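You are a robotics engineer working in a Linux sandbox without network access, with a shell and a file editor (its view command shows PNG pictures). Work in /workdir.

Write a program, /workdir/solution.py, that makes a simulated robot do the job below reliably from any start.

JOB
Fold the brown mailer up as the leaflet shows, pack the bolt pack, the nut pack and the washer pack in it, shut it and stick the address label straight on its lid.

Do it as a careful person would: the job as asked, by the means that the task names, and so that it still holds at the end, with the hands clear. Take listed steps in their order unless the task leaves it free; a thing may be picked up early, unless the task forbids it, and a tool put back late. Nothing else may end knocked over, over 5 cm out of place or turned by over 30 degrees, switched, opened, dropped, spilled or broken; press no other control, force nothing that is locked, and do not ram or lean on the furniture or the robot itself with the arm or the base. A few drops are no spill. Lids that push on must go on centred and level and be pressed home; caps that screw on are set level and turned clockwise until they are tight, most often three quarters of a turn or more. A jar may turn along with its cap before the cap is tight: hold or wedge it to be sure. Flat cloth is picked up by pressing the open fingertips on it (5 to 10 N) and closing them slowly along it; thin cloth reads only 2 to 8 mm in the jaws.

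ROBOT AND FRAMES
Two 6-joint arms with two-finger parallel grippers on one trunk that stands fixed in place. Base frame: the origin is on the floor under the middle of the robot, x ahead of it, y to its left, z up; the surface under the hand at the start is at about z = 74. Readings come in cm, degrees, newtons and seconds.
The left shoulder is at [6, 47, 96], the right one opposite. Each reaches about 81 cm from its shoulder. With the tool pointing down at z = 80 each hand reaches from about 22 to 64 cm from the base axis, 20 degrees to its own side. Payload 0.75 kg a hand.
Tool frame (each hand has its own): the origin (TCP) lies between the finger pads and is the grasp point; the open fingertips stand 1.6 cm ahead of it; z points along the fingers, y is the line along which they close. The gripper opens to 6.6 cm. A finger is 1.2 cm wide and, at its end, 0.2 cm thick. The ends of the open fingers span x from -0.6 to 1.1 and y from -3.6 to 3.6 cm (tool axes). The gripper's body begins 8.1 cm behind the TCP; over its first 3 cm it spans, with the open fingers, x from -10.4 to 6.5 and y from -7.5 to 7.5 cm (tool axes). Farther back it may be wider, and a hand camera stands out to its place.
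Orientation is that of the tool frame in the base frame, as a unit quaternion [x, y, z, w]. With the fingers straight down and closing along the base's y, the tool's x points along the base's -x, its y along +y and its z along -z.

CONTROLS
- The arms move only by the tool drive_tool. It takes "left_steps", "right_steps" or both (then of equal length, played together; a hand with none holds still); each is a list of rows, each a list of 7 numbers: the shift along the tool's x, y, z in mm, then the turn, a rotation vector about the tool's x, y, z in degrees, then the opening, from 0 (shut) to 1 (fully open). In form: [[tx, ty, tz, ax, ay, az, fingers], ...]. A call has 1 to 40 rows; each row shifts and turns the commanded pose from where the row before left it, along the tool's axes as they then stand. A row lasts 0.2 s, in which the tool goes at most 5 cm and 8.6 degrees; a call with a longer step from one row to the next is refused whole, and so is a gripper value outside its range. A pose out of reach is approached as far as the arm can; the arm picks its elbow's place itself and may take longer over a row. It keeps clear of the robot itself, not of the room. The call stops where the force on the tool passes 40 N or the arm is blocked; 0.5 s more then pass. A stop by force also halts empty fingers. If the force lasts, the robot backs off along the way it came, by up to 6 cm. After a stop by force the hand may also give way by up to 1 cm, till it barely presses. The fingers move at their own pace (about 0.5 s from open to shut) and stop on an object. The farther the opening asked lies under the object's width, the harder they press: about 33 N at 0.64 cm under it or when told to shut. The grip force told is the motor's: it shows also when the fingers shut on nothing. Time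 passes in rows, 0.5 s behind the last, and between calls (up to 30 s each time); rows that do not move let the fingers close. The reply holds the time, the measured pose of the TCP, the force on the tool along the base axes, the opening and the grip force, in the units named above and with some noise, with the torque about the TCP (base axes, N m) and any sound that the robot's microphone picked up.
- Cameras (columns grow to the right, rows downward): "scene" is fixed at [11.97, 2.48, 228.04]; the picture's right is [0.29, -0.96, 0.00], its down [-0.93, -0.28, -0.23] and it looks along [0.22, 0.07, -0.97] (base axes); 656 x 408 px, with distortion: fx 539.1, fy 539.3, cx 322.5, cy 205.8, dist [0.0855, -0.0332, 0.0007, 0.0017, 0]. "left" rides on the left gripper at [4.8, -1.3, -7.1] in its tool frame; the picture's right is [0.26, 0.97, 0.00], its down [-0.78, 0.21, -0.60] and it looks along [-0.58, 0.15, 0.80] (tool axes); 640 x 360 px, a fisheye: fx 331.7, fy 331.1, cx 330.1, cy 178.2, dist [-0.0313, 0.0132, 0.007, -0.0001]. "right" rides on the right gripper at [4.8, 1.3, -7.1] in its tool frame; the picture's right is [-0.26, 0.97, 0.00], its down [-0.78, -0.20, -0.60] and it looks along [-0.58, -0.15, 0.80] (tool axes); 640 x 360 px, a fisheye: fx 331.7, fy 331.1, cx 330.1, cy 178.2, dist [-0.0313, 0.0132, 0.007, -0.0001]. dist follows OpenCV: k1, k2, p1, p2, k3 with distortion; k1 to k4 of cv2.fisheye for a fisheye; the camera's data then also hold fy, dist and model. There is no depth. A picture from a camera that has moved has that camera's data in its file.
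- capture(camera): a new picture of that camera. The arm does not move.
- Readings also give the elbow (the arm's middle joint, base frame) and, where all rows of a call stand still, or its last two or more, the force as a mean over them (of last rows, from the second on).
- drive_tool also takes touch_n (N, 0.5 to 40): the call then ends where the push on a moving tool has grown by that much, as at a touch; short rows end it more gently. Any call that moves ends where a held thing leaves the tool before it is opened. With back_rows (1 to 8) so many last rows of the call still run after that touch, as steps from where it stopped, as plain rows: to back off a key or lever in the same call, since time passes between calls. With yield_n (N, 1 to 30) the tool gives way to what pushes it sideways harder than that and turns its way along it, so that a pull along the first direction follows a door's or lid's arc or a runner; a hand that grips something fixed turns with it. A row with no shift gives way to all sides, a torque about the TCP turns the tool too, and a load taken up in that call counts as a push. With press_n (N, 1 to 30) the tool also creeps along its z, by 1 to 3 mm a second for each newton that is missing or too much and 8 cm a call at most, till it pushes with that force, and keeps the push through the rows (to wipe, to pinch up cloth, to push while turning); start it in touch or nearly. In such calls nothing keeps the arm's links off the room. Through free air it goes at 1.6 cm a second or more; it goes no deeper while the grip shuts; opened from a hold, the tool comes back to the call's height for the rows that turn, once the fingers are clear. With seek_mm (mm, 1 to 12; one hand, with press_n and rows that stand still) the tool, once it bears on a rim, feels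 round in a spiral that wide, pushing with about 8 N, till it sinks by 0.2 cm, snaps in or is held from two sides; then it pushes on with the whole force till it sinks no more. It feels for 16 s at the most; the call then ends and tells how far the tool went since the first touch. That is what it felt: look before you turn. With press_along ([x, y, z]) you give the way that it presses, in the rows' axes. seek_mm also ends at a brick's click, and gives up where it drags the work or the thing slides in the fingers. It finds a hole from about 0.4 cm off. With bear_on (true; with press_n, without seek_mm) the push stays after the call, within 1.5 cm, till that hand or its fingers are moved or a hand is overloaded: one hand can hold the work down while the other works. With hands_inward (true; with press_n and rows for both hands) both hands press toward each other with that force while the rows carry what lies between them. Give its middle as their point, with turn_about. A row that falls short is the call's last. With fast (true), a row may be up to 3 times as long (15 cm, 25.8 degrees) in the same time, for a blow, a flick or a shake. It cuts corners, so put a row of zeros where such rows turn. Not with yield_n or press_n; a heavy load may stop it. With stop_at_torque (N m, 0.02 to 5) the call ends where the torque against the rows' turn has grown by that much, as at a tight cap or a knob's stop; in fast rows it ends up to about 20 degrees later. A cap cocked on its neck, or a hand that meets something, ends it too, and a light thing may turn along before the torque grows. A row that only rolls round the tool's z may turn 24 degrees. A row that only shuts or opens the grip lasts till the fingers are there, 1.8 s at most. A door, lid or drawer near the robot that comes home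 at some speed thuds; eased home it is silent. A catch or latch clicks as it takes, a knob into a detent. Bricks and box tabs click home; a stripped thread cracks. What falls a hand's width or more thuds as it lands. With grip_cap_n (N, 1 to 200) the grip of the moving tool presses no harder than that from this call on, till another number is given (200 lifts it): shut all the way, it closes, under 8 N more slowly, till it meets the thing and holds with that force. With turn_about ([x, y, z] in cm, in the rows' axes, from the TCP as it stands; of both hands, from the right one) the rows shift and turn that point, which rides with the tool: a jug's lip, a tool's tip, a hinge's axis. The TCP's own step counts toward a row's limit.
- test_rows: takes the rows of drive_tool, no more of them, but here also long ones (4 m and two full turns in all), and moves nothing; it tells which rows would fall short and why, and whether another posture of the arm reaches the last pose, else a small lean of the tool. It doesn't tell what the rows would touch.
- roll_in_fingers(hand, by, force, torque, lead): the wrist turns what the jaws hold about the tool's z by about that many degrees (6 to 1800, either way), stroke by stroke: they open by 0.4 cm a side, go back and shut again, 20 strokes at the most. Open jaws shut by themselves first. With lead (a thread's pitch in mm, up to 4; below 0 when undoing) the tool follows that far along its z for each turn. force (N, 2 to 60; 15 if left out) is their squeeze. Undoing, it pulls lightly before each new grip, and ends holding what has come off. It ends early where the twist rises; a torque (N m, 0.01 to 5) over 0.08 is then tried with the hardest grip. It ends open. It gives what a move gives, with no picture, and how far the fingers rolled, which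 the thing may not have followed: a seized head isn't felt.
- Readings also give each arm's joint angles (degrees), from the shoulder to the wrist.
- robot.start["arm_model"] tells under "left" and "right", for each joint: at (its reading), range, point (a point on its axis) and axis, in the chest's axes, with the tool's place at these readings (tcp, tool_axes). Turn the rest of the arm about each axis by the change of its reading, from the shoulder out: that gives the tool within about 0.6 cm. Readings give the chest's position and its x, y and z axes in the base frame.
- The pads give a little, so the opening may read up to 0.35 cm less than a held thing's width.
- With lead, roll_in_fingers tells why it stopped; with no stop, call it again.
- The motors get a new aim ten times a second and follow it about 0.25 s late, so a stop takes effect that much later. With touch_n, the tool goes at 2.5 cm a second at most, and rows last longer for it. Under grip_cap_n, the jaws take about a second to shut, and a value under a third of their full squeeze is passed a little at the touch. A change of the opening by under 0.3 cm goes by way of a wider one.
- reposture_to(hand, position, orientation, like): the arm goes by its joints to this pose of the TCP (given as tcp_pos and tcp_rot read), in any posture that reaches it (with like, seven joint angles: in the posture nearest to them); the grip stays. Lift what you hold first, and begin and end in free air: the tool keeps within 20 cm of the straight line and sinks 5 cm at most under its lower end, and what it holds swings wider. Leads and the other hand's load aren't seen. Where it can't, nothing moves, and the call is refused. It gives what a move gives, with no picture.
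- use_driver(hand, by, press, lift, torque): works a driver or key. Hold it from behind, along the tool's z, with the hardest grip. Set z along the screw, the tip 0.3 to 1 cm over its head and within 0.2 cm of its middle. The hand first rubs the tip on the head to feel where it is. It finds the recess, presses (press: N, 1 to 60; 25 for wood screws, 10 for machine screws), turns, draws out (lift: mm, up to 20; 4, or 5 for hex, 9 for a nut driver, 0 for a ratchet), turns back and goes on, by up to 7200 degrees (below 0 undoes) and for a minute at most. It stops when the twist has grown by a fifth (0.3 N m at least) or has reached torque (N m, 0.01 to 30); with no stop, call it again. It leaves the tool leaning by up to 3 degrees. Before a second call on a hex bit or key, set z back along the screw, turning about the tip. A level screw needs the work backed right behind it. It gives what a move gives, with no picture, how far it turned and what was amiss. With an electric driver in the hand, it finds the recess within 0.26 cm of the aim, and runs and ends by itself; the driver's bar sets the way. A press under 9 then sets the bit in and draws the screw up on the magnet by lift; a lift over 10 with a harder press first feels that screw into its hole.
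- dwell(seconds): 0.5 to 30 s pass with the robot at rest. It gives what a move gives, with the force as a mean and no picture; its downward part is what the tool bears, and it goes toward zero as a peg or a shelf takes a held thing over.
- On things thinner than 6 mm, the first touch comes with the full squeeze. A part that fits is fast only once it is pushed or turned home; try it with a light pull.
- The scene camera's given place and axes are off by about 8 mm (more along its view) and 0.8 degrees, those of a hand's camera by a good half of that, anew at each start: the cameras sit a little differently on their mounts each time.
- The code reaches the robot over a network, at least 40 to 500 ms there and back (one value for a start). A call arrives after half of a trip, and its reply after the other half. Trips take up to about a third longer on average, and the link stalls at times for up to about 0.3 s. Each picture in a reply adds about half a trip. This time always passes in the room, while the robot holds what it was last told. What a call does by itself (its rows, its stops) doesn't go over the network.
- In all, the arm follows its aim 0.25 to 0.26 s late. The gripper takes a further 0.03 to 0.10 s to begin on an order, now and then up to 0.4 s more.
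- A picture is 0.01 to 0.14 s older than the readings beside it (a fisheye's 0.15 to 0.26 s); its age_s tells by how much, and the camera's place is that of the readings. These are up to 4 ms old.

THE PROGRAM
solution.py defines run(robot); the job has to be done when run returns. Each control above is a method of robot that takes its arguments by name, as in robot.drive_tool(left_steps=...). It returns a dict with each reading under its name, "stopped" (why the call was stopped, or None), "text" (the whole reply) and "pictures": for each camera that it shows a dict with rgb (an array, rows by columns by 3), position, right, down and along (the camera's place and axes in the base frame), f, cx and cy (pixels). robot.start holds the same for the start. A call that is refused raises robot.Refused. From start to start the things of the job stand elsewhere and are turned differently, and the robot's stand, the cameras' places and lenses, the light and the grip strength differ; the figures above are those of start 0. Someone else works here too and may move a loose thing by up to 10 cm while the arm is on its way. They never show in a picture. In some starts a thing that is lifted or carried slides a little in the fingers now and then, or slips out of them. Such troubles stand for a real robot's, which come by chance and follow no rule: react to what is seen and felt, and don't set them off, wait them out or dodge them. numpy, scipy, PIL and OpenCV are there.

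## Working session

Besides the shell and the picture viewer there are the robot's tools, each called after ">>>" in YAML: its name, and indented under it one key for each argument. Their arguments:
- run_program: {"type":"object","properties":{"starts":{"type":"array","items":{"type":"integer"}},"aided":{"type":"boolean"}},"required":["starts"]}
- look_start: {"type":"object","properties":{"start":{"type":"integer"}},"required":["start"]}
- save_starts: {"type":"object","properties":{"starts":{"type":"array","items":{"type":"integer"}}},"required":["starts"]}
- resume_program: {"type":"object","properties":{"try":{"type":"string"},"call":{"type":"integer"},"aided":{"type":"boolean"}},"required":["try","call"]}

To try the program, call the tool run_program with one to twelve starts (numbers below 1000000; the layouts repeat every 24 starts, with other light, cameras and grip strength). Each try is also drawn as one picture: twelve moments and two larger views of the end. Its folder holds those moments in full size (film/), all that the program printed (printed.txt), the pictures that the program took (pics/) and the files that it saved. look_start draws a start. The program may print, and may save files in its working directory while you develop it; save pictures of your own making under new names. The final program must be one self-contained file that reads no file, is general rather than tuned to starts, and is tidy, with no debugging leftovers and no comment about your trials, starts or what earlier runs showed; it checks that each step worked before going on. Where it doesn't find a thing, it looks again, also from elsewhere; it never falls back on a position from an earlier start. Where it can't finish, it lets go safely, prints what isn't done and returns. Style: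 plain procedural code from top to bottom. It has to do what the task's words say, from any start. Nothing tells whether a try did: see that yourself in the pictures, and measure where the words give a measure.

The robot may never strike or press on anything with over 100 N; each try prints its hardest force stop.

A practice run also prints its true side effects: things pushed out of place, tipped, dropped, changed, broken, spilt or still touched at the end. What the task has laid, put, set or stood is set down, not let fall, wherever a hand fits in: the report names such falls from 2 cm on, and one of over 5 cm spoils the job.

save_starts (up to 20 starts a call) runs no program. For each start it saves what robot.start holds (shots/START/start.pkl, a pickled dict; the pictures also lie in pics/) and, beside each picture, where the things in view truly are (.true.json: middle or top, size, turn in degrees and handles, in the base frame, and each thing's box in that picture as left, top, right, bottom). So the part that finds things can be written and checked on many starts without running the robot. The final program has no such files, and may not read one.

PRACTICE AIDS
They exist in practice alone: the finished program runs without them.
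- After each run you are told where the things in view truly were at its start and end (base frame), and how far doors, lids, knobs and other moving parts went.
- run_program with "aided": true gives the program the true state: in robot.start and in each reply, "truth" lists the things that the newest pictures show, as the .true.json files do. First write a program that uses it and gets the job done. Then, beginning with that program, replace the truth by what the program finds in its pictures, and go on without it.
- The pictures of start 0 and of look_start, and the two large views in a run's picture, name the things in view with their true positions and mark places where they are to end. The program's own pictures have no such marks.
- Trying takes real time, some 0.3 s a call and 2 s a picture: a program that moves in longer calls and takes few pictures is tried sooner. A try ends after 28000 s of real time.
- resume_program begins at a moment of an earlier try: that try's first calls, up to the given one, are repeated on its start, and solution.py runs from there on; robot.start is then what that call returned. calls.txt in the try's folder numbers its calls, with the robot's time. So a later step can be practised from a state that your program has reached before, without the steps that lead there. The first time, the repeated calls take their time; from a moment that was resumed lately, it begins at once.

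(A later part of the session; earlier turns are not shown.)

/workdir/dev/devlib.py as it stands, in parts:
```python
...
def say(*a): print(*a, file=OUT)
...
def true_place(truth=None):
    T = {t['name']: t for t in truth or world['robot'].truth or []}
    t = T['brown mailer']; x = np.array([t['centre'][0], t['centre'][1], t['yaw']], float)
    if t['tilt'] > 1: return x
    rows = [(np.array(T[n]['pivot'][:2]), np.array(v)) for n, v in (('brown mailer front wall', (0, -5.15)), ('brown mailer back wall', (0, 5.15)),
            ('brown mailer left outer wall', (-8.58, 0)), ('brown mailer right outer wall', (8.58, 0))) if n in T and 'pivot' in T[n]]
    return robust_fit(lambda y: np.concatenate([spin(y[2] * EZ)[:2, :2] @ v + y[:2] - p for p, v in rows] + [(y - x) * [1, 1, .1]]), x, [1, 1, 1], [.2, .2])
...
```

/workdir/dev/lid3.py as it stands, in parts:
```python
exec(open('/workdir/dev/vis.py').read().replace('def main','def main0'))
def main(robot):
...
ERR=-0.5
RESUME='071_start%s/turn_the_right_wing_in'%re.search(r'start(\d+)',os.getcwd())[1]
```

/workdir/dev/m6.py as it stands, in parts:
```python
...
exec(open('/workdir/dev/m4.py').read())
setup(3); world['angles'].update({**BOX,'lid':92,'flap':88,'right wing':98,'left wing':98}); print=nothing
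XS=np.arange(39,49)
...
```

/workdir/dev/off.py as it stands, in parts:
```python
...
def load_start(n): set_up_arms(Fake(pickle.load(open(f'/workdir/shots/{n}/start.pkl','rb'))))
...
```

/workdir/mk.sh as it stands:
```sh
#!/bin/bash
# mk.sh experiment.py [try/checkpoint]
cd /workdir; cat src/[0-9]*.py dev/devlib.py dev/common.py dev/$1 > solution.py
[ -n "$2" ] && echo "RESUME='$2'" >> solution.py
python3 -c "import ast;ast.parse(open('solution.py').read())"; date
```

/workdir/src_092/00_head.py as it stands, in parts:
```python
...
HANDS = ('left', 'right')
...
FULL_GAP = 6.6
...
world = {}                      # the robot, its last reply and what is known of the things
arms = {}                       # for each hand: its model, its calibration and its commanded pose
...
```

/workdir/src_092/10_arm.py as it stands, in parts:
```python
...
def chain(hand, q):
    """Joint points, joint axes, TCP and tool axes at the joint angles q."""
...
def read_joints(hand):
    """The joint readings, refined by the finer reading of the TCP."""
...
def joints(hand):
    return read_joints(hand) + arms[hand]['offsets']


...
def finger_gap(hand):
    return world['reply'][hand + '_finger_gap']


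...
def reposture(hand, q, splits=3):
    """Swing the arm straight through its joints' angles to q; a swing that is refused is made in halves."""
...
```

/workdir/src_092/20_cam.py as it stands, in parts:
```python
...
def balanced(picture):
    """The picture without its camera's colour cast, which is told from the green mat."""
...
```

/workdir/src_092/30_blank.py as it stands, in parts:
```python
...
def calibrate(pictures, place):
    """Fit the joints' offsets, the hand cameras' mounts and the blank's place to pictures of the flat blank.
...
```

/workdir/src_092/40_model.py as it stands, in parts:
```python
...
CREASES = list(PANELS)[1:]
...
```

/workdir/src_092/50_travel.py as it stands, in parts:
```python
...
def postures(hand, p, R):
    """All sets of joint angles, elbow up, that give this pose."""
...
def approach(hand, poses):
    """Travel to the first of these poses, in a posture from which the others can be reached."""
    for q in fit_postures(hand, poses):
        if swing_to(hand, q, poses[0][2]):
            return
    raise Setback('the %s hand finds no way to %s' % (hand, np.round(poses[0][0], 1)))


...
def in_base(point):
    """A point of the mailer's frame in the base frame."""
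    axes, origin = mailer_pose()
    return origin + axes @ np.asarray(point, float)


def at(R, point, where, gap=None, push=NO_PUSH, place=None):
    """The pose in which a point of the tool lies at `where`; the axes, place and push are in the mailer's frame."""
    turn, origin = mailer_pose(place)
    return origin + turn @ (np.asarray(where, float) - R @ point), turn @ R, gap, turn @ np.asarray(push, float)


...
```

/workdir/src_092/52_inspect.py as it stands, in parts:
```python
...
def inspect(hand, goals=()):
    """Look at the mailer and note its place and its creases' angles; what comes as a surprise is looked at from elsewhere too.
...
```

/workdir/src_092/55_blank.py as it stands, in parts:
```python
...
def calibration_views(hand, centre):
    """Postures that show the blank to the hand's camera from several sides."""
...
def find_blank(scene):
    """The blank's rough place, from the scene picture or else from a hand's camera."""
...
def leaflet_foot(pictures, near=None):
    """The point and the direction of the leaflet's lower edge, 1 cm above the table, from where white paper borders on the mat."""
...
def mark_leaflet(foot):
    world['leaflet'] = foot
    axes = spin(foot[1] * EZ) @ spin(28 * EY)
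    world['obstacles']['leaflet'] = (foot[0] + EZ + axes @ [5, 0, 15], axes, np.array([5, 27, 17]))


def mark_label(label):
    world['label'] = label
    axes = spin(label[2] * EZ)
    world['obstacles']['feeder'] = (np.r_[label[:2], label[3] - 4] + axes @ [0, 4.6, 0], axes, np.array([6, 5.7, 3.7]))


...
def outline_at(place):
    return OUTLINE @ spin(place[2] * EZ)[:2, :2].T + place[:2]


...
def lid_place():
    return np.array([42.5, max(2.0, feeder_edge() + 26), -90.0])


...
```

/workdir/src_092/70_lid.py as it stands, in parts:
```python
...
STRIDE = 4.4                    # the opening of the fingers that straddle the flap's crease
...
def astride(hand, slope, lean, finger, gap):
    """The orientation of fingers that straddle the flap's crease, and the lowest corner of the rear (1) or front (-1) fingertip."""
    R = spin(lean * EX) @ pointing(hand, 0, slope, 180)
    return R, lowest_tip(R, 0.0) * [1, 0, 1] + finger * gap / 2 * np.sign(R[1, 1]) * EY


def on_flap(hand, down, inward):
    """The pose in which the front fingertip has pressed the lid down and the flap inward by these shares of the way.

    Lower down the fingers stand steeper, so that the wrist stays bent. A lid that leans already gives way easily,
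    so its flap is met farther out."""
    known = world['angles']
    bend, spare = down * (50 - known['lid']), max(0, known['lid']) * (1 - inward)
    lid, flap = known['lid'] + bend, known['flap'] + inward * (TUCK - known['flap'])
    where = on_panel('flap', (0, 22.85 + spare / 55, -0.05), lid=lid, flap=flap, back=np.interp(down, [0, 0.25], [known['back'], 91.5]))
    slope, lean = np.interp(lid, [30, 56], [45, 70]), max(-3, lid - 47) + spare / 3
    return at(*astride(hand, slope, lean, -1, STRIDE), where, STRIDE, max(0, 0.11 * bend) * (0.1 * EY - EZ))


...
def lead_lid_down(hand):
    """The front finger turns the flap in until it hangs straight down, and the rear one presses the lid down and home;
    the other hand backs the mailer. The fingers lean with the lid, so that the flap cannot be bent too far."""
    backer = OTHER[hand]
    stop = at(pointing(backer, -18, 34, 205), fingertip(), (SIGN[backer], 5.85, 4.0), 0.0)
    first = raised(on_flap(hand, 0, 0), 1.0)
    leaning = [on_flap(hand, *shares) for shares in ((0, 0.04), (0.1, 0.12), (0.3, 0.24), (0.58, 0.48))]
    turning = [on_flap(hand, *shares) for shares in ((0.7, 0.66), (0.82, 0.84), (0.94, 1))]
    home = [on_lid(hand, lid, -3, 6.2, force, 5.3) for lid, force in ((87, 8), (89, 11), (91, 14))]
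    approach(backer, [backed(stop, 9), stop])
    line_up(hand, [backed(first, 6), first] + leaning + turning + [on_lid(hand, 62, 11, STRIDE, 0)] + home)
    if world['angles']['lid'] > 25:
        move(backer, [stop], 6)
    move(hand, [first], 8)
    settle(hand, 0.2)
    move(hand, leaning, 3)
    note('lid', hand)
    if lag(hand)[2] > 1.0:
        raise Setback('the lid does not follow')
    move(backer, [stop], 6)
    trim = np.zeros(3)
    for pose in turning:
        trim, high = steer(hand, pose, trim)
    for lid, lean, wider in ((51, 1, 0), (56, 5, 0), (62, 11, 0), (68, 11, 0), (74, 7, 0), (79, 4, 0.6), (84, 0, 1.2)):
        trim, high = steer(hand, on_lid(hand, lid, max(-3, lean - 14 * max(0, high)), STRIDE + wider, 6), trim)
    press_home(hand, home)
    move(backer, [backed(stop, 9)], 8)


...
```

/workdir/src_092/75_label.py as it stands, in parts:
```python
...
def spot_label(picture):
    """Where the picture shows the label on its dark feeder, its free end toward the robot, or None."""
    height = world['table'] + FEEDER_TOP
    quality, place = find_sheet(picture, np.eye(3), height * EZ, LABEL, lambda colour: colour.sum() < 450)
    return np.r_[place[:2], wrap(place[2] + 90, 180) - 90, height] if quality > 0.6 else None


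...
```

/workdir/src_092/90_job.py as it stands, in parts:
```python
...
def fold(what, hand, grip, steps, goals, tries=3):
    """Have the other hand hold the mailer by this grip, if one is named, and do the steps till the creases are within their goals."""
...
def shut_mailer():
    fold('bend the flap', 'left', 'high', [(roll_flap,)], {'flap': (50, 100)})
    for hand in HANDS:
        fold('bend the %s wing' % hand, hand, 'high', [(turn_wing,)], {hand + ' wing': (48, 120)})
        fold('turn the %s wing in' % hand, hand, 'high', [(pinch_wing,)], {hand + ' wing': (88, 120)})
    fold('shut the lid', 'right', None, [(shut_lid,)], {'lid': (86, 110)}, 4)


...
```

```bash
cd /workdir; cat dev/devlib.py dev/common.py dev/vis.py; grep -n "def look\b\|def look(" -A22 src/20_cam.py; grep -n "def camera_pose" -A16 src/*.py; grep -n "def calibrate(" -A42 src/*.py | cut -c1-200; ls runs/092_start148/pics | head -44 | grep png | tr '\n' ' '; cat runs/092_start148/pics/*_left.json | head -c 700
```

```text
# ================================================================ development only
import pickle, sys, time, os, traceback
np.set_printoptions(precision=2, suppress=True, linewidth=200)
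OUT = open('out.txt', 'w', buffering=1) if 'runs' in os.getcwd() else sys.stdout
def say(*a): print(*a, file=OUT)
class Proxy:
    def __init__(s, robot, n=0):
        s.robot = robot; s.start = robot.start; s.Refused = robot.Refused; s.n = n
        s.log = [dict(name='start', k={}, r=robot.start, n=n)]; s.truth = robot.start.get('truth')
    def __getattr__(s, name):
        def f(**k):
            r = getattr(s.robot, name)(**k); s.n += 1
            s.log.append(dict(name=name, k=k, r=r, n=s.n, aim={h: arms[h].get('aim') for h in arms}, cal={h: (arms[h]['offsets'], arms[h]['mount']) for h in arms},
                              held={h: (arms[h]['held'], arms[h].get('wall')) for h in arms},
                              world={a: (dict(b) if isinstance(b, dict) else b) for a, b in world.items() if a not in ('robot', 'reply')}))
            if r.get('truth'): s.truth = r['truth']
            extra = [l for l in r['text'].split('\n') if 'out of reach' in l or not l.startswith(('clock', 'left', 'right', 'chest', 'taken', 'stops so far'))]
            if extra: say('   >>', s.n, extra)
            if r.get('stopped') and 'left the tool' not in r['text'] and not world.get('tolerate'): world['reply'] = r; note('STOP', *HANDS)
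            return r
        return f
def check(name):
    pickle.dump((world['robot'].n, arms, {k: v for k, v in world.items() if k != 'robot'}), open(name + '.ck', 'wb'))
    say('CHECK', name, 'call', world['robot'].n, 't', world['reply']['clock'])
def thing(n):
    for t in world['robot'].truth or []:
        if t['name'] == n: return t
LONG = {'front': 'front wall', 'back': 'back wall', 'lid': 'lid', 'flap': 'tuck flap'}
for _s in HANDS: LONG.update({_s + ' ' + a: _s + ' ' + b for a, b in (('front ear', 'front ear'), ('back ear', 'back ear'), ('wing', 'lid wing'), ('outer', 'outer wall'), ('top', 'wall top'), ('inner', 'inner wall'))})
def true_angles(truth=None):
    T = {t['name']: t for t in truth or world['robot'].truth or []}
    return {k: T['brown mailer ' + v]['now'] for k, v in LONG.items() if 'now' in T.get('brown mailer ' + v, {})}
def angles():
    A = true_angles()
    return ' '.join(''.join(w[0] for w in LONG[k].split()) + '=%.0f' % A[k] for k in LONG if k in A)
def true_place(truth=None):
    T = {t['name']: t for t in truth or world['robot'].truth or []}
    t = T['brown mailer']; x = np.array([t['centre'][0], t['centre'][1], t['yaw']], float)
    if t['tilt'] > 1: return x
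    rows = [(np.array(T[n]['pivot'][:2]), np.array(v)) for n, v in (('brown mailer front wall', (0, -5.15)), ('brown mailer back wall', (0, 5.15)),
            ('brown mailer left outer wall', (-8.58, 0)), ('brown mailer right outer wall', (8.58, 0))) if n in T and 'pivot' in T[n]]
    return robust_fit(lambda y: np.concatenate([spin(y[2] * EZ)[:2, :2] @ v + y[:2] - p for p, v in rows] + [(y - x) * [1, 1, .1]]), x, [1, 1, 1], [.2, .2])
def near(h):
    if world.get('place') is None: return ''
    c, r = arm_balls(h, joints(h), finger_gap(h)); n = 2 * len(FINGER_BALLS)
    d = min((float((v - r)[n:].min()), k) for k, v in panel_distances(c, {**world['angles'], **true_angles()}).items())
    return ' BODY %s %.1f' % d[::-1] if d[0] < 0.6 else ''
def note(tag, *hands):
    t = thing('brown mailer')
    s = ' '.join('%s lag%s F%s g%.2f%s' % (h[0], lag(h).round(1), np.round(world['reply'][h + '_ft_force']).astype(int), finger_gap(h), near(h)) for h in hands)
    say(world['robot'].n, 't%.0f' % world['reply']['clock'], tag, s, '|', (t['centre'], t['yaw'], t['tilt']) if t else '', angles())
def run(robot):
    if RESUME:
        n, a, w = pickle.load(open('/workdir/runs/' + RESUME + '.ck', 'rb'))
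        px = Proxy(robot, n); arms.update(a); world.update(w); world['robot'] = px
    else:
        px = Proxy(robot)
    try: main(px)
    except Exception as e: say('FAILED', repr(e), traceback.format_exc() if not isinstance(e, GiveUp) else '')
    finally: pickle.dump(px.log, open('log.pkl', 'wb')); say('END cpu %.0f' % time.process_time())
RESUME = None
DOWN = frame(-EZ, EY)
def mp(x, y, z):
    R, p = mailer_pose(); return R @ np.array([x, y, z], float) + p
def camto(h, eye, target, up):
    s = 1 if h == 'right' else -1
    Rc = Rotation.from_matrix(np.column_stack([[-.26*s,.97,0],[-.78,-.2*s,-.6],[-.58,-.15*s,.8]])).as_matrix()
    R = frame(np.array(target, float) - eye, np.array(up, float)) @ Rc.T
    return (np.array(eye) - R @ [4.8, 1.3 * s, -7.1], R, None, np.zeros(3))
def sync():
    if not thing('brown mailer'): return
    """shift the calibrated place by how far the truth moved; take the true angles"""
    t = true_place()
    world['place'] = t + world['frame']
    world['angles'].update(true_angles())
def report(h, poses, tag='', angles=None):
    """least room of the body along the poses"""
    qs = fit_postures(h, poses)
    if not qs: say(tag, h, 'UNREACHABLE'); return
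    route = plan(h, poses[1:], start=(qs[0], poses[0][2] / FULL_GAP, NO_PUSH))
    r = min((*room(h, q, o * FULL_GAP, False, angles), k) for k, (q, o, _) in enumerate(route))
    Q = np.array([q for q, _, _ in route])
    say(tag, h, 'room %.1f %s at %d/%d' % (*r, len(route)), Q.min(0).round(), Q.max(0).round())
DRY = False
_approach = approach
def approach(hand, poses):
    try: _approach(hand, poses)
    except Setback:
        for k, p in enumerate(poses):
            say('  pose', k, [(q.round().astype(int), room(hand, q, p[2] or 0)) for q in postures(hand, *p[:2])])
            if k > 3: break
        say('  fit', fit_postures(hand, poses)); raise
def watch(hand, eye, tgt):
    for up in ((0, 0, -1), (1, 0, 0), (-1, 0, 0), (0, 1, 0), (0, -1, 0)):
        try:
            _approach(hand, [camto(hand, mp(*eye), mp(*tgt), mailer_pose()[0] @ np.array(up, float))[:2] + (FULL_GAP, NO_PUSH)]); return look(hand)
        except Setback: pass
    say('no view')
def seen_place(t):
    """a true place in the calibrated frame"""
    c = t.get('centre'); return np.array([c[0], c[1], t['yaw']]) + world['frame']
def true_packs():
    world.setdefault('packs', {}).update({n: seen_place(thing(n)) for n in PACKS if thing(n)})
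def packs_in_box():
    if not thing('brown mailer'): return
    t = true_place()
    say('   packs', [(n[0], (spin(-t[2] * EZ) @ (np.array(thing(n)['centre']) - [t[0], t[1], 74])).round(1), wrap(thing(n)['yaw'] - t[2] - 90, 180), thing(n)['tilt']) for n in PACKS if thing(n)])
def watch_base(hand, eye, tgt):
    for up in ((0, 0, -1), (1, 0, 0), (-1, 0, 0), (0, 1, 0), (0, -1, 0), (0, 0, 1)):
        try:
            _approach(hand, [camto(hand, np.array(eye, float), np.array(tgt, float), np.array(up, float))[:2] + (FULL_GAP, NO_PUSH)]); return look(hand)
        except (GiveUp, FloatingPointError): pass
    say('no view')
def label_on_lid():
    if not thing('brown mailer'): return
    t, l = true_place(), thing('address label')
    if l: say('   label', (spin(-t[2] * EZ) @ (np.array(l['centre']) - [t[0], t[1], 74])).round(1), {k: v for k, v in l.items() if k not in ('name', 'centre', 'box')})


def where_is(hand, point):
    """Where a point of the tool is, in the mailer's frame."""
    (p, R), (turn, origin) = tool_pose(hand), mailer_pose()
    return (p + R @ point - origin) @ turn



# ---- vision runs; the truth, where there is one, is only logged
def mark(what): check(what.replace(' ', '_'))
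def truth_place():
    return true_place() + world['frame'] if thing('brown mailer') and 'frame' in world else None
def calibrated():
    if thing('brown mailer'): world['frame'] = world['place'] - true_place(); world['frame'][2] = wrap(world['frame'][2]); say('frame', world['frame'])
def tag(t, goals=()): world['robot'].log[-1].update(tag=t, goals=dict(goals))
def compare(what, state, quality, goals=()):
    t, A, E = truth_place(), true_angles(), dict(zip(CREASES, state[6:]))
    say('  ', what, world['robot'].n, state[:3].round(1), 'q%.2f' % quality, '' if t is None else 'err%s' % wrap(state[:3] - t).round(1), {k: (round(E[k]), round(A[k]) if k in A else '?') for k in [*goals, *(['back', 'lid'] if E['flap'] > 30 else [])]})
def compare_packs(found):
    say('   packs', world['robot'].n, [(n[0], None if p is None else p.round(1).tolist(), '' if p is None or not thing(n) or 'frame' not in world else wrap(p - seen_place(thing(n)), 180).round(1).tolist()) for n, p in found.items()])
def compare_label(l): say('   label', l)
def main(robot): job(robot)
18:def look(camera):
19-    """A new picture, with the arm's readings if the camera rides on a hand; the arm first comes to rest."""
20-    if camera in HANDS:
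21-        wait(0.6)
22-    picture = balanced(dict(world['robot'].capture(camera=camera)['pictures'][camera], camera=camera))
23-    if camera in HANDS:
24-        picture['q'] = read_joints(camera)
25-    return picture
26-
27-
28-def camera_pose(picture, offsets=None, mount=None):
29-    """The camera's true place and axes."""
30-    p = np.array(picture['position'], float)
31-    R = Rotation.from_matrix(np.column_stack([picture['right'], picture['down'], picture['along']])).as_matrix()
32-    camera = picture['camera']
33-    if mount is None:
34-        mount = arms[camera]['mount'] if camera in HANDS else np.zeros(6)
35-    p, R = p + R @ mount[:3], R @ spin(mount[3:])
36-    if camera in HANDS:
37-        offsets = arms[camera]['offsets'] if offsets is None else offsets
38-        read_p, read_R = chain(camera, picture['q'])[2:]
39-        true_p, true_R = chain(camera, picture['q'] + offsets)[2:]
40-        turn = true_R @ read_R.T
src/20_cam.py:28:def camera_pose(picture, offsets=None, mount=None):
src/20_cam.py-29-    """The camera's true place and axes."""
src/20_cam.py-30-    p = np.array(picture['position'], float)
src/20_cam.py-31-    R = Rotation.from_matrix(np.column_stack([picture['right'], picture['down'], picture['along']])).as_matrix()
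src/20_cam.py-32-    camera = picture['camera']
src/20_cam.py-33-    if mount is None:
src/20_cam.py-34-        mount = arms[camera]['mount'] if camera in HANDS else np.zeros(6)
src/20_cam.py-35-    p, R = p + R @ mount[:3], R @ spin(mount[3:])
src/20_cam.py-36-    if camera in HANDS:
src/20_cam.py-37-        offsets = arms[camera]['offsets'] if offsets is None else offsets
src/20_cam.py-38-        read_p, read_R = chain(camera, picture['q'])[2:]
src/20_cam.py-39-        true_p, true_R = chain(camera, picture['q'] + offsets)[2:]
src/20_cam.py-40-        turn = true_R @ read_R.T
src/20_cam.py-41-        p, R = true_p + turn @ (p - read_p), turn @ R
src/20_cam.py-42-    return p, R
src/20_cam.py-43-
src/20_cam.py-44-
src/30_blank.py:161:def calibrate(pictures, place):
src/30_blank.py-162-    """Fit the joints' offsets, the hand cameras' mounts and the blank's place to pictures of the flat blank.
src/30_blank.py-163-
src/30_blank.py-164-    Returns the place and, for each picture, the share of its edges that fit."""
src/30_blank.py-165-    rays = [card_edge_rays(picture, place, 300) for picture in pictures]
src/30_blank.py-166-    seen = [camera_over_blank(picture, r, place) for picture, r in zip(pictures, rays)]
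src/30_blank.py-167-    used = [k for k, (_, near) in enumerate(seen) if near.sum() > max(80, 0.55 * len(near))]
src/30_blank.py-168-    rays = [r[near] for r, (_, near) in zip(rays, seen)]
src/30_blank.py-169-    if not used:
src/30_blank.py-170-        return place, np.zeros(len(pictures))
src/30_blank.py-171-    spread = np.r_[np.tile([2, 0.6, 0.6, 4, 2, 4] + MOUNT_SPREAD, 2), 50, 50, 50, 0.03]
src/30_blank.py-172-
src/30_blank.py-173-    def pose(x, k):
src/30_blank.py-174-        first = 12 * HANDS.index(pictures[k]['camera'])
src/30_blank.py-175-        return camera_pose(pictures[k], x[first:first + 6], x[first + 6:first + 12])
src/30_blank.py-176-
src/30_blank.py-177-    def pose_misses(x, k):
src/30_blank.py-178-        (p, R), (seen_p, seen_R), turn = pose(x, k), seen[k][0], spin((place[2] + x[26]) * EZ)
src/30_blank.py-179-        return np.r_[p - turn @ seen_p - [place[0] + x[24], place[1] + x[25], x[27]], 0.3 * spin_of(R @ (turn @ seen_R).T)]
src/30_blank.py-180-
src/30_blank.py-181-    def edge_misses(x, k):
src/30_blank.py-182-        return outline_misses(pose(x, k), rays[k], place + x[24:27], world['table'] + x[27])
src/30_blank.py-183-
src/30_blank.py-184-    def tip_misses(x):
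src/30_blank.py-185-        return np.concatenate([(finger_pixels(first, tips, x[12 * k + 6:12 * k + 12]) - pixels).ravel() / 30
src/30_blank.py-186-                               for k, (first, tips, pixels, _) in enumerate(fingertips)])
src/30_blank.py-187-
src/30_blank.py-188-    own = [[picture for picture in pictures if picture['camera'] == hand] for hand in HANDS]
src/30_blank.py-189-    fingertips = [(some[0], *find_fingertips(some)) for some in own]
src/30_blank.py-190-    x = np.r_[np.zeros(6), fingertips[0][3], np.zeros(6), fingertips[1][3], np.zeros(4)]
src/30_blank.py-191-    x = robust_fit(lambda x: np.concatenate([pose_misses(x, k) for k in used] + [tip_misses(x)] * 6), x, spread,
src/30_blank.py-192-                   [2, 0.6, 0.3, 0.15], centre=np.zeros(28))
src/30_blank.py-193-    x = robust_fit(lambda x: np.concatenate([edge_misses(x, k) for k in used] + [tip_misses(x)] * 100), x, spread,
src/30_blank.py-194-                   [0.15, 0.1, 0.07], centre=np.zeros(28), weight=0.03)
src/30_blank.py-195-    shares = np.array([np.mean(np.abs(edge_misses(x, k)) < 0.15) if k in used else 0.0 for k in range(len(pictures))])
src/30_blank.py-196-    for k, hand in enumerate(HANDS):
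src/30_blank.py-197-        arm = arms[hand]
src/30_blank.py-198-        arm['aim'] = arm['aim'] + x[12 * k:12 * k + 6] - arm['offsets']
src/30_blank.py-199-        arm.update(offsets=x[12 * k:12 * k + 6], mount=x[12 * k + 6:12 * k + 12])
src/30_blank.py-200-    world['table'] += x[27]
src/30_blank.py-201-    return place + x[24:27], shares
src/30_blank.py-202-
src/30_blank.py-203-
000_left.png 000_right.png 000_scene.png 005_scene.png 008_left.png 012_left.png 015_left.png 019_left.png 023_left.png 028_right.png 031_right.png 035_right.png 038_right.png 042_right.png 047_right.png 050_left.png 054_left.png 065_left.png 070_left.png 082_left.png 087_left.png 090_left.png {"position": [32.8, 17.36, 106.33], "right": [-0.254, 0.967, 0.0184], "down": [0.7851, 0.1951, 0.5878], "along": [0.5649, 0.1637, -0.8088], "f": 331.7, "cx": 330.1, "cy": 178.2, "fy": 331.1, "dist": [-0.0313, 0.0132, 0.007, -0.0001], "model": "fisheye", "age_s": 0.207}{"position": [49.37, 6.68, 93.71], "right": [0.9255, -0.3493, 0.1468], "down": [-0.3526, -0.6521, 0.6713], "along": [-0.1388, -0.673, -0.7265], "f": 331.7, "cx": 330.1, "cy": 178.2, "fy": 331.1, "dist": [-0.0313, 0.0132, 0.007, -0.0001], "model": "fisheye", "age_s": 0.217}{"position": [28.74, -1.55, 91.26], "right": [0.7233, 0.5837, 0.369], "down": [0.2588, -0.7246, 0.6387], "along": [0.6402, -0.3665, -0.6752], "f": 331.7, "cx"
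```

>>> save_starts:
  starts: [148,153,146]

```text
shots/148: start.pkl, pics/000_scene.true.json, pics/000_right.true.json, pics/000_left.true.json
shots/153: start.pkl, pics/000_scene.true.json, pics/000_right.true.json, pics/000_left.true.json
shots/146: start.pkl, pics/000_scene.true.json, pics/000_right.true.json, pics/000_left.true.json
```

```bash
cd /workdir; cat dev/off.py | head -30; ls runs/092_start153/pics | head -40 | grep png | tr '\n' ' '; grep -n "def find_label" -A14 src/*.py; grep -n "def mark_label" -A8 src/*.py
```

```text
# offline: load the library with a saved start
import pickle, glob, sys, numpy as np
src=''.join(open(f).read() for f in sorted(glob.glob('/workdir/src/[0-9]*.py')))+open('/workdir/dev/devlib.py').read()+open('/workdir/dev/common.py').read()
exec(compile(src,'lib','exec'),globals())
class Fake:
    def __init__(s,start): s.start=start; s.Refused=Exception
    def reposture_to(s,**k): return dict(s.start,stopped=None,text='')
def load_start(n): set_up_arms(Fake(pickle.load(open(f'/workdir/shots/{n}/start.pkl','rb'))))
def load_ck(name):
    n,a,w=pickle.load(open('/workdir/runs/'+name+'.ck','rb')); arms.update(a); world.update(w)
def show(im,name='m'): cv2.imwrite(f'/workdir/v/{name}.png',np.ascontiguousarray(im[:,:,::-1]))
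def load_log(run): return pickle.load(open(f'/workdir/runs/{run}/log.pkl','rb'))
def pics_of(log,cal=False):
    out=[]; last=log[0]['r']
    for l in log:
        if l['name']=='capture':
            c=l['k']['camera']; p=dict(l['r']['pictures'][c],camera=c,n=l['n'],truth=l['r'].get('truth'),cal=l['cal'],world=l['world'],reply=last)
            if c in HANDS:
                world['reply']=last; p['q']=read_joints(c)
            out.append(p)
        elif l['name']!='test_rows': last=l['r']
    return out
def cases(run,tags):
    A0,D=pickle.load(open('/workdir/data/%s.pkl'%run,'rb')); arms.update(A0); prev=None
    for d in D:
        if d['tag'] in tags:
            world.clear(); world.update(d['world']); world['reply']=d['reply']; world['angles']=dict(world['angles'])
            for h in HANDS: arms[h].update(offsets=d['cal'][h][0],mount=d['cal'][h][1],aim=d['aim'][h])
            d['raw']=d['pic']['rgb']; d['pic']=balanced(d['pic']); yield d
RUNS=sorted(f.split('/')[-1][:-4] for f in glob.glob('/workdir/data/*.pkl'))
000_left.png 000_right.png 000_scene.png 006_scene.png 009_left.png 013_left.png 017_left.png 020_left.png 024_left.png 029_right.png 033_right.png 037_right.png 040_right.png 045_right.png 050_right.png 054_left.png 057_left.png 061_left.png 074_left.png 079_left.png src/75_label.py:25:def find_label():
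src/75_label.py-26-    """Look down on the label from where it was last seen, else over the right part of the table."""
src/75_label.py-27-    last = [world['label'][:2]] if 'label' in world else []
src/75_label.py-28-    for spot in last + [(44, -36), (32, -38), (56, -38), (44, -52), (44, -20)]:
src/75_label.py-29-        try:
src/75_label.py-30-            label = spot_label(look_down('right', np.r_[spot, world['table'] + FEEDER_TOP], 25, 6))
src/75_label.py-31-        except Setback:
src/75_label.py-32-            continue
src/75_label.py-33-        tag('label')
src/75_label.py-34-        compare_label(label)
src/75_label.py-35-        if label is not None:
src/75_label.py-36-            return mark_label(label)
src/75_label.py-37-    raise Setback('the label was not found')
src/75_label.py-38-
src/75_label.py-39-
src/55_blank.py:62:def mark_label(label):
src/55_blank.py-63-    world['label'] = label
src/55_blank.py-64-    axes = spin(label[2] * EZ)
src/55_blank.py-65-    world['obstacles']['feeder'] = (np.r_[label[:2], label[3] - 4] + axes @ [0, 4.6, 0], axes, np.array([6, 5.7, 3.7]))
src/55_blank.py-66-
src/55_blank.py-67-
src/55_blank.py-68-def feeder_edge():
src/55_blank.py-69-    """How far to the left the feeder reaches."""
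src/55_blank.py-70-    middle, axes, half = world['obstacles']['feeder']
```

```bash
cd /workdir; cat > dev/recon.py <<'E'
import json
exec(open('/workdir/dev/off.py').read())
n=int(sys.argv[1]); call=int(sys.argv[2]); run='/workdir/runs/092_start%d/'%n
load_start(n); st=world['robot'].start
def load(f):
    p=json.load(open(f[:-3]+'json')); p['rgb']=np.ascontiguousarray(cv2.imread(f)[:,:,::-1]); p['camera']=f.split('_')[-1][:-4]; return balanced(p)
def cam(p): return np.array(p['position'],float),Rotation.from_matrix(np.column_stack([p['right'],p['down'],p['along']])).as_matrix()
fs=sorted(glob.glob(run+'pics/0*.png'))[3:]
scene=load(fs[0]); foot,label=leaflet_foot([scene]),spot_label(scene); mark_leaflet(foot); mark_label(label)
world.update(angles=dict.fromkeys(CREASES,0.0),seen=dict.fromkeys(CREASES,0.0)); world['place']=find_blank(scene)
pics=[]
for h,part in (('left',fs[1:6]),('right',fs[6:11])):
    p0,R0=cam(st['pictures'][h]); tp,tR=chain(h,read_joints(h))[2:]; lp,lR=tR.T@(p0-tp),tR.T@R0
    V=list(calibration_views(h,in_base((0,4,0))))
    for f in part:
        p=load(f); assert p['camera']==h; cp,cR=cam(p); R=cR@lR.T; P=cp-R@lp
        qs=[q for q in postures(h,P,R)]; p['q']=min(qs,key=lambda q:min(np.abs(q-v).max() for v in V)); pics.append(p); print(h,p['q'].round(),min(np.abs(p['q']-v).max() for v in V))
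world['place'],shares=calibrate(pics,world['place']); print(shares,[arms[h]['offsets'] for h in HANDS],[arms[h]['mount'] for h in HANDS],world['table'])
T={t['name']:t for t in json.load(open('/workdir/shots/%d/pics/000_scene.true.json'%n))['things']} if 0 else None
world['table edge']=min(29.0,outline_at(world['place'])[:,0].min()); print(world['place'],open('/workdir/shots/%d/pics/000_scene.true.json'%n).read()[:600])
foot=leaflet_foot(pics,foot) or foot; mark_leaflet(foot)
A=dict.fromkeys(CREASES,90.0); A.update({'front':86,'back':86,'lid':-1,'flap':63,'left wing':97,'right wing':96})
world.update(angles=A,seen=dict(A),locked={'left','right'},place=lid_place(),bench=lid_place(),calibrated=True,packs={})
print(lid_place())
pickle.dump((call,arms,{k:v for k,v in world.items() if k!='robot'}),open(run+'lid.ck','wb'))
E
python3 dev/recon.py 148 535; python3 dev/recon.py 153 537
cat > dev/lid4.py <<'E'
exec(open('/workdir/dev/vis.py').read().replace('def main','def main0'))
def main(robot):
    world['reply']=robot.start
    for h in HANDS: arms[h].update(aim=joints(h),opening=finger_gap(h)/FULL_GAP*(finger_gap(h)>0.3))
    for h in HANDS: reposture(h,joints(h))
    inspect('right',{'right wing':(88,120)})
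    say('true',true_place())
    fold('shut the lid', 'right', None, [(shut_lid,)], {'lid': (86, 110)}, 1)
RESUME='092_start%s/lid'%re.search(r'start(\d+)',os.getcwd())[1]
E
./mk.sh lid4.py
```

```text
blank [ 44.   -7.5 198. ] 1057.541015625
left [ 47.  59.  29.   2.  81. -79.] 0.6347359436273301
left [ 69.  57.  40. -23.  83.   4.] 0.9967835746899567
left [63. 33. 80.  9. 41. 48.] 0.4499215013758029
left [ 72.  42.  70. -19.  41.  91.] 0.1313956098281608
left [ 37.  40.  76.  36.  62. -51.] 0.4229348804018258
right [ 29.  20. 100.   3.  50. -85.] 0.3792183162004896
right [ 60.  23. 103. -26.  59.  22.] 0.3720878083004351
right [ 53.   5. 124.  11.  24.  48.] 0.20990555357247764
right [ 66.  16. 117. -38.  26. 119.] 0.1923929816086627
right [ 15.  16. 120.  41.  52. -72.] 0.24892644987967572
[0.97 0.98 0.97 0.94 0.93 0.75 0.86 0.98 0.83 0.9 ] [array([ 0.49,  0.05, -0.13, -1.68,  1.14,  1.12]), array([ 0.6 ,  0.07,  0.19, -2.16, -0.17, -0.12])] [array([-0.56,  0.4 ,  0.11,  0.01, -0.27, -0.19]), array([ 0.17, -0.02, -0.11, -0.01, -0.33, -0.06])] 73.99892061249915
[ 43.22  -5.75 198.31] {"time_s": 0.0, "things": [{"name": "brown mailer", "centre": [43.3, -5.8, 74.1], "size": [17.1, 10.3, 0.3], "yaw": -162.0, "tilt": 0, "foot_top_z": [74.0, 74.3], "box": [302, 203, 376, 268]}, {"name": "bolt pack", "centre": [51.0, 37.4, 75.0], "size": [7.6, 3.8, 2.0], "yaw": -168.0, "tilt": 0, "foot_top_z": [74.0, 76.0], "box": [162, 319, 202, 354]}, {"name": "brown mailer inside", "top": [43.4, -6.2, 74.3], "size": [12.7, 7.6], "yaw": -162.0}, {"name": "nut pack", "centre": [36.6, 14.1, 74.9], "size": [4.8, 4.4, 1.8], "yaw": -34.0, "tilt": 0, "foot_top_z": [74.0, 75.8], "box": [290, 298, 312
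[ 42.5   2.  -90. ]
blank [ 35.5  -8.  282. ] 1010.3223266601562
left [ 48.  39.  68.   2.  64. -81.] 0.3261441379673755
left [ 73.  40.  72. -24.  70.  12.] 0.7242082231801987
left [ 66.  22. 100.  10.  33.  47.] 0.33752581752074207
left [ 77.  31.  91. -25.  33. 100.] 0.22914182405272498
left [ 37.  29.  96.  38.  56. -60.] 0.7065728184254567
right [ 37.  19. 103.   3.  48. -85.] 0.46861910473521107
right [ 68.  21. 105. -27.  59.  22.] 0.3080184283514029
right [ 61.   4. 126.  11.  24.  49.] 0.3083668220905835
right [ 75.  15. 118. -39.  26. 121.] 0.31946551516007915
right [ 22.  15. 122.  42.  51. -73.] 0.3532401901673978
[0.88 0.88 0.89 0.74 0.97 0.78 0.92 0.86 0.69 0.  ] [array([ 1.03,  0.62, -0.41, -2.57,  0.27, -1.09]), array([ 2.04,  0.67, -0.63, -7.11,  2.33,  0.44])] [array([-0.01, -0.35,  0.1 , -0.51,  0.37,  0.03]), array([ 0.33, -0.06,  0.24, -0.01, -0.12,  0.04])] 74.00587282483633
[ 34.96  -9.49 280.08] {"time_s": 0.0, "things": [{"name": "brown mailer", "centre": [35.3, -9.4, 74.1], "size": [17.1, 10.3, 0.3], "yaw": -79.0, "tilt": 0, "foot_top_z": [74.0, 74.3], "box": [293, 199, 368, 252]}, {"name": "bolt pack", "centre": [49.6, 14.9, 75.0], "size": [7.6, 3.8, 2.0], "yaw": 52.0, "tilt": 0, "foot_top_z": [74.0, 76.0], "box": [236, 121, 268, 157]}, {"name": "brown mailer inside", "top": [35.7, -9.3, 74.3], "size": [12.7, 7.6], "yaw": -79.0}, {"name": "nut pack", "centre": [39.8, 17.0, 74.9], "size": [4.8, 4.4, 1.8], "yaw": -108.0, "tilt": 0, "foot_top_z": [74.0, 75.8], "box": [216, 168, 245, 1
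[ 42.5    5.45 -90.  ]
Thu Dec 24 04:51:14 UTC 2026
```

>>> resume_program:
  try: "092_start148"
  call: 535
  aided: true

```text
start 148: the program ran to its end; ended at 974 s after 43 calls; force stops 0; side effects: none; picture: runs/094_start148/film.png
truly, at the start (base frame, cm): brown mailer middle [43.3, -5.8, 74.1], turned -162.0 degrees; bolt pack middle [51.0, 37.4, 75.0], turned -168.0 degrees; brown mailer inside top [43.4, -6.2, 74.3], turned -162.0 degrees; nut pack middle [36.6, 14.1, 74.9], turned -34.0 degrees; washer pack middle [54.1, 29.2, 74.9], turned 157.0 degrees; address label middle [53.2, -38.4, 81.5], turned -75.0 degrees; brown mailer right outer wall middle [32.7, -9.3, 74.1], turned to -0.0 degrees (shut 90.0, open 0.0); brown mailer right wall top middle [30.1, -10.2, 74.1], turned to -0.0 degrees (shut 90.0, open 0.0); brown mailer right front ear middle [31.0, -1.9, 74.1], turned to -0.0 degrees (shut 90.0, open 0.0); brown mailer right inner wall middle [27.4, -11.0, 74.1], turned to -0.0 degrees (shut 90.0, open 0.0); brown mailer right back ear middle [35.7, -16.2, 74.1], turned to 0.0 degrees (shut 90.0, open 0.0); brown mailer front wall middle [40.9, 1.4, 74.1], turned to 0.0 degrees (shut 90.0, open 0.0); brown mailer back wall middle [45.7, -13.1, 74.1], turned to -0.0 degrees (shut 90.0, open 0.0); brown mailer right lid wing middle [39.3, -23.2, 74.1], turned to 0.0 degrees (shut 90.0, open 0.0); brown mailer lid middle [48.0, -20.2, 74.1], turned to -0.0 degrees (shut 90.0, open 0.0); brown mailer left outer wall middle [53.9, -2.4, 74.1], turned to -0.0 degrees (shut 90.0, open 0.0)
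truly, at the end (base frame, cm): brown mailer middle [37.6, 2.8, 74.1], turned -95.0 degrees; bolt pack middle [39.0, 5.7, 75.3], turned 175.0 degrees; brown mailer inside top [38.0, 2.8, 74.3], turned -95.0 degrees; nut pack middle [38.9, -0.1, 75.2], turned -3.0 degrees; washer pack middle [39.1, 5.3, 77.2], turned -4.0 degrees; address label middle [53.2, -38.4, 81.5], turned -75.0 degrees; brown mailer left lid wing middle [41.2, 9.8, 84.1], turned to 96.7 degrees (shut 90.0, open 0.0); brown mailer tuck flap middle [40.2, 2.6, 89.9], turned to 64.3 degrees (shut 90.0, open 0.0); brown mailer lid middle [42.4, 2.4, 84.1], turned to 1.6 degrees (shut 90.0, open 0.0); brown mailer right lid wing middle [40.0, -4.6, 84.2], turned to 96.9 degrees (shut 90.0, open 0.0); brown mailer back wall middle [42.7, 2.4, 76.7], turned to 91.2 degrees (shut 90.0, open 0.0); brown mailer left wall top middle [38.3, 11.1, 79.2], turned to 84.6 degrees (shut 90.0, open 0.0); brown mailer left inner wall middle [38.3, 10.7, 76.8], turned to 94.5 degrees (shut 90.0, open 0.0); brown mailer left outer wall middle [38.3, 11.4, 76.7], turned to 89.4 degrees (shut 90.0, open 0.0); brown mailer right wall top middle [36.9, -5.4, 79.1], turned to 94.0 degrees (shut 90.0, open 0.0); brown mailer left front ear middle [35.3, 11.3, 76.6], turned to 89.4 degrees (shut 90.0, open 0.0)
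truly, parts that move: brown mailer right outer wall turns from 90 (shut) to 0 (open) degrees: -0 at the start, -0.2 to 90.5 on the way, 89.4 at the end; brown mailer right wall top turns from 90 (shut) to 0 (open) degrees: -0 at the start, -0.2 to 98.1 on the way, 94 at the end; brown mailer right front ear turns from 90 (shut) to 0 (open) degrees: -0 at the start, -27.1 to 161 on the way, 89.4 at the end; brown mailer right inner wall turns from 90 (shut) to 0 (open) degrees: -0 at the start, -0 to 109 on the way, 85.1 at the end; brown mailer right back ear turns from 90 (shut) to 0 (open) degrees: 0 at the start, 0 to 151.7 on the way, 89.4 at the end; brown mailer front wall turns from 90 (shut) to 0 (open) degrees: 0 at the start, -0.1 to 148.1 on the way, 87.2 at the end; brown mailer back wall turns from 90 (shut) to 0 (open) degrees: -0 at the start, -0 to 129.2 on the way, 91.2 at the end; brown mailer right lid wing turns from 90 (shut) to 0 (open) degrees: 0 at the start, -1.9 to 167.8 on the way, 96.9 at the end
```

```bash
cd /workdir; cat runs/094_start148/out.txt | sed -E 's/ (lfe|lbe|low|lwt|liw|rfe|rbe|row|rwt|riw)=[^ ]*//g' | cut -c1-220
```

```text
   inspect 542 [ 42.7   2.  -92.9] q0.91  {'right wing': (95, 97), 'back': (87, 86), 'lid': (0, 0)}
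true [ 42.33   1.87 -93.03]
   line 548 [ 42.8   1.9 -93.4] q1.00  {'back': (87, 86), 'lid': (0, 0)}
551 t937 lid r lag[ 0.6 -0.2  0.1] F[10  6  1] g4.46 | ([42.3, 1.9, 74.1], -93.0, 0) bw=92 l=15 tf=107 llw=97 rlw=97
   miss [ 0.72 -0.48 -0.21] [0. 0. 0.]
553 t941 steered r lag[ 0.7 -0.5 -0.2] F[-2 -4  4] g4.49 l lag[0.1 0.2 0.2] F[-12   7   4] g0.00 BODY lid 0.1 | ([40.2, 2.0, 74.1], -95.0, 0) bw=92 l=1 tf=80 llw=97 rlw=97
   >> 554 ['stopped in row 3 (right hand): the held thing left the tool; the commanded pose is now the measured one']
   miss [-0.16 -0.05 -0.49] [-0.5   0.34  0.15]
556 t945 steered r lag[ 0.3 -0.4 -0.6] F[-4 -6  2] g4.42 BODY flap 0.2 l lag[0.3 0.  0.3] F[ 4 -2  1] g0.00 BODY lid -0.1 | ([38.7, 2.3, 74.1], -96.0, 0) bw=91 l=0 tf=68 llw=97 rlw=97
   miss [-0.17 -0.17 -0.47] [-0.39  0.37  0.49]
557 t946 steered r lag[ 0.2 -0.5 -1. ] F[ -8 -11   3] g4.42 BODY flap 0.4 l lag[0.3 0.  0.3] F[ 4 -2  0] g0.00 BODY lid -0.1 | ([38.7, 2.3, 74.1], -96.0, 0) fw=87 bw=91 l=2 tf=74 llw=97 rlw=97
   miss [ 0.14 -0.22 -0.28] [-0.27  0.49  0.82]
558 t947 steered r lag[ 0.4 -0.7 -1.1] F[-10 -13   2] g4.42 BODY flap 0.4 l lag[0.3 0.  0.3] F[ 4 -1  0] g0.00 BODY lid -0.1 | ([38.8, 2.6, 74.1], -95.0, 0) bw=91 l=2 tf=76 llw=97 rlw=97
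   miss [-0.02 -0.11 -0.37] [-0.37  0.64  1.01]
559 t948 steered r lag[ 0.3 -0.7 -1.4] F[11 12 -3] g4.42 l lag[0.3 0.  0.2] F[ 3 -1  2] g0.00 BODY lid -0.0 | ([38.8, 2.8, 74.1], -95.0, 0) fw=87 bw=91 l=5 tf=82 llw=97 rlw=97
   miss [ 0.15 -0.02  0.  ] [-0.36  0.72  1.2 ]
560 t948 steered r lag[ 0.5 -0.7 -1.2] F[10 11 -2] g4.42 l lag[0.3 0.  0.2] F[-3  2  2] g0.00 BODY lid -0.0 | ([38.8, 2.8, 74.1], -95.0, 0) fw=87 bw=91 l=10 tf=85 llw=97 rlw=97
   miss [ 0.17 -0.09  0.17] [-0.46  0.73  1.2 ]
561 t949 steered r lag[ 0.6 -0.8 -1. ] F[4 2 0] g4.46 l lag[0.3 0.  0.2] F[-2  2  2] g0.00 BODY lid -0.0 | ([38.7, 2.8, 74.1], -95.0, 0) fw=87 bw=92 l=10 tf=88 llw=97 rlw=97
   miss [-0.27  0.35  0.51] [-0.58  0.79  1.08]
562 t950 steered r lag[ 0.3 -0.4 -0.6] F[ -8 -10   6] g4.46 l lag[0.3 0.  0.2] F[-3  2  1] g0.00 BODY lid -0.0 | ([37.9, 3.1, 74.1], -94.0, 0) fw=87 bw=92 l=5 tf=90 llw=97 rlw=97
   miss [0.08 0.38 0.87] [-0.39  0.55  0.72]
563 t951 steered r lag[ 0.5 -0.2  0.2] F[ -8 -10  10] g5.02 BODY flap 0.1 l lag[ 0.2 -0.   0.2] F[-3  2  2] g0.00 BODY lid -0.2 | ([37.9, 3.1, 74.1], -94.0, 0) fw=87 bw=92 l=-1 tf=90 llw=97 rlw=97
   miss [0.14 0.5  1.33] [-0.45  0.28  0.11]
564 t952 steered r lag[0.6 0.2 1.2] F[ 6  7 10] g5.61 BODY flap 0.1 l lag[ 0.2 -0.   0.2] F[-3  2  2] g0.00 BODY lid -0.2 | ([37.9, 3.1, 74.1], -94.0, 0) fw=87 bw=92 l=1 tf=90 llw=97 rlw=97
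565 t954 home r lag[0.8 0.6 1.9] F[-1  1 27] g6.20 BODY flap 0.1 | ([37.9, 3.1, 74.2], -94.0, 0) fw=87 bw=92 l=2 tf=91 llw=97 rlw=97
   inspect 575 [ 37.6   2.8 -95.3] q0.92  {'lid': (2, 2), 'back': (91, 91)}
   inspect 578 [ 37.7   2.8 -95.1] q0.90  {'lid': (1, 2), 'back': (91, 91)}
NOT DONE shut the lid
FAILED GiveUp('could not shut the lid') 
END cpu 5
```

```bash
cd /workdir; grep -n "'flap'" src/40_model.py | head -3; cat dev/lid3.py; python3 - <<'E'
p='src/70_lid.py'; s=open(p).read()
s=s.replace('''def on_flap(hand, down, inward):
    """The pose in which the front fingertip has pressed the lid down and the flap inward by these shares of the way.

''','''def on_flap(hand, down, inward, gap=STRIDE):
    """The pose in which the front fingertip has pressed the lid down and the flap inward by these shares of the way.

''')
s=s.replace("return at(*astride(hand, slope, lean, -1, STRIDE), where, STRIDE, max(0,","return at(*astride(hand, slope, lean, -1, gap), where, gap, max(0,")
s=s.replace("((0, 0.04), (0.1, 0.12), (0.3, 0.24), (0.58, 0.48))","((0, 0.04), (0.1, 0.12), (0.3, 0.24, 3.8), (0.58, 0.48, 3.3))")
s=s.replace("((0.7, 0.66), (0.82, 0.84), (0.94, 1))","((0.7, 0.66, 3.3), (0.82, 0.84, 3.7), (0.94, 1, 4.05))")
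open(p,'w').write(s)
p='dev/lid4.py'; s=open(p).read()
s=s.replace("    say('true',true_place())\n","    say('true',true_place())\n")
s+='''
ERR=0.0
_ll=lead_lid_down
def line_up(hand,poses): approach(hand,poses)
def lead_lid_down(hand):
    world['place']=world['place']+[ERR,0,0]; _ll(hand)
'''
open(p,'w').write(s)
E
sed -i 's#cut -c1-170#cut -c1-190#' /tmp/o.sh; ./mk.sh lid4.py
```

```text
12:             'flap': ('lid', (0, 20.15), (1, 0), both([(7.07, 20.15), (7.07, 22.7), (6.85, 23.4), (6.4, 24.0), (5.8, 24.37), (5.1, 24.5)]))}
exec(open('/workdir/dev/vis.py').read().replace('def main','def main0'))
def main(robot):
    global on_lid, on_flap
    world['clicked']=False; world['locked']=set(world['locked'])
    anchor(HANDS)
    gl,gf=on_lid,on_flap
    off=lambda p:(p[0]+ERR*EX,*p[1:])
    on_lid=lambda *a:off(gl(*a)); on_flap=lambda *a:off(gf(*a))
    fold('shut the lid', 'right', None, [(shut_lid,)], {'lid': (86, 110)}, 1)
ERR=-0.5
RESUME='071_start%s/turn_the_right_wing_in'%re.search(r'start(\d+)',os.getcwd())[1]
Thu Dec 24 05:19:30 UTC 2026
```

>>> resume_program:
  try: "092_start148"
  call: 535
  aided: true

```text
start 148: the program ran to its end; ended at 971 s after 35 calls; force stops 0; side effects: none; picture: runs/095_start148/film.png
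truly, at the start (base frame, cm): brown mailer middle [43.3, -5.8, 74.1], turned -162.0 degrees; bolt pack middle [51.0, 37.4, 75.0], turned -168.0 degrees; brown mailer inside top [43.4, -6.2, 74.3], turned -162.0 degrees; nut pack middle [36.6, 14.1, 74.9], turned -34.0 degrees; washer pack middle [54.1, 29.2, 74.9], turned 157.0 degrees; address label middle [53.2, -38.4, 81.5], turned -75.0 degrees; brown mailer right outer wall middle [32.7, -9.3, 74.1], turned to -0.0 degrees (shut 90.0, open 0.0); brown mailer right wall top middle [30.1, -10.2, 74.1], turned to -0.0 degrees (shut 90.0, open 0.0); brown mailer right front ear middle [31.0, -1.9, 74.1], turned to -0.0 degrees (shut 90.0, open 0.0); brown mailer right inner wall middle [27.4, -11.0, 74.1], turned to -0.0 degrees (shut 90.0, open 0.0); brown mailer right back ear middle [35.7, -16.2, 74.1], turned to 0.0 degrees (shut 90.0, open 0.0); brown mailer front wall middle [40.9, 1.4, 74.1], turned to 0.0 degrees (shut 90.0, open 0.0); brown mailer back wall middle [45.7, -13.1, 74.1], turned to -0.0 degrees (shut 90.0, open 0.0); brown mailer right lid wing middle [39.3, -23.2, 74.1], turned to 0.0 degrees (shut 90.0, open 0.0); brown mailer lid middle [48.0, -20.2, 74.1], turned to -0.0 degrees (shut 90.0, open 0.0); brown mailer left outer wall middle [53.9, -2.4, 74.1], turned to -0.0 degrees (shut 90.0, open 0.0)
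truly, at the end (base frame, cm): brown mailer middle [41.5, 1.8, 74.1], turned -95.0 degrees; bolt pack middle [42.3, 4.7, 75.3], turned 176.0 degrees; brown mailer inside top [41.9, 1.8, 74.3], turned -95.0 degrees; washer pack middle [42.2, 4.4, 77.2], turned -4.0 degrees; address label middle [53.2, -38.4, 81.5], turned -75.0 degrees; brown mailer left back ear middle [45.1, 9.8, 76.5], turned to 89.4 degrees (shut 90.0, open 0.0); brown mailer left wall top middle [42.2, 10.0, 79.2], turned to 84.6 degrees (shut 90.0, open 0.0); brown mailer left lid wing middle [42.1, 9.0, 77.2], turned to 96.7 degrees (shut 90.0, open 0.0); brown mailer left outer wall middle [42.2, 10.4, 76.7], turned to 89.4 degrees (shut 90.0, open 0.0); brown mailer left inner wall middle [42.2, 9.7, 76.8], turned to 94.5 degrees (shut 90.0, open 0.0); brown mailer back wall middle [46.6, 1.4, 76.7], turned to 91.5 degrees (shut 90.0, open 0.0); brown mailer right wall top middle [40.9, -6.5, 79.1], turned to 94.0 degrees (shut 90.0, open 0.0); brown mailer lid middle [41.6, 1.8, 79.0], turned to 90.4 degrees (shut 90.0, open 0.0); brown mailer left front ear middle [39.1, 10.3, 76.6], turned to 89.5 degrees (shut 90.0, open 0.0); brown mailer right lid wing middle [40.9, -5.4, 77.2], turned to 96.9 degrees (shut 90.0, open 0.0); brown mailer right front ear middle [37.8, -6.2, 76.6], turned to 89.5 degrees (shut 90.0, open 0.0)
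truly, parts that move: brown mailer right outer wall turns from 90 (shut) to 0 (open) degrees: -0 at the start, -0 to 89.5 on the way, 89.5 at the end; brown mailer right wall top turns from 90 (shut) to 0 (open) degrees: -0 at the start, -0 to 94.1 on the way, 94 at the end; brown mailer right front ear turns from 90 (shut) to 0 (open) degrees: -0 at the start, -0 to 89.5 on the way, 89.5 at the end; brown mailer right inner wall turns from 90 (shut) to 0 (open) degrees: -0 at the start, -0 to 85.2 on the way, 85.2 at the end; brown mailer right back ear turns from 90 (shut) to 0 (open) degrees: 0 at the start, 0 to 0 on the way, 0 at the end; brown mailer front wall turns from 90 (shut) to 0 (open) degrees: 0 at the start, 0 to 87.2 on the way, 87 at the end; brown mailer back wall turns from 90 (shut) to 0 (open) degrees: -0 at the start, -0 to 91.6 on the way, 91.5 at the end; brown mailer right lid wing turns from 90 (shut) to 0 (open) degrees: 0 at the start, 0 to 97 on the way, 96.9 at the end
```

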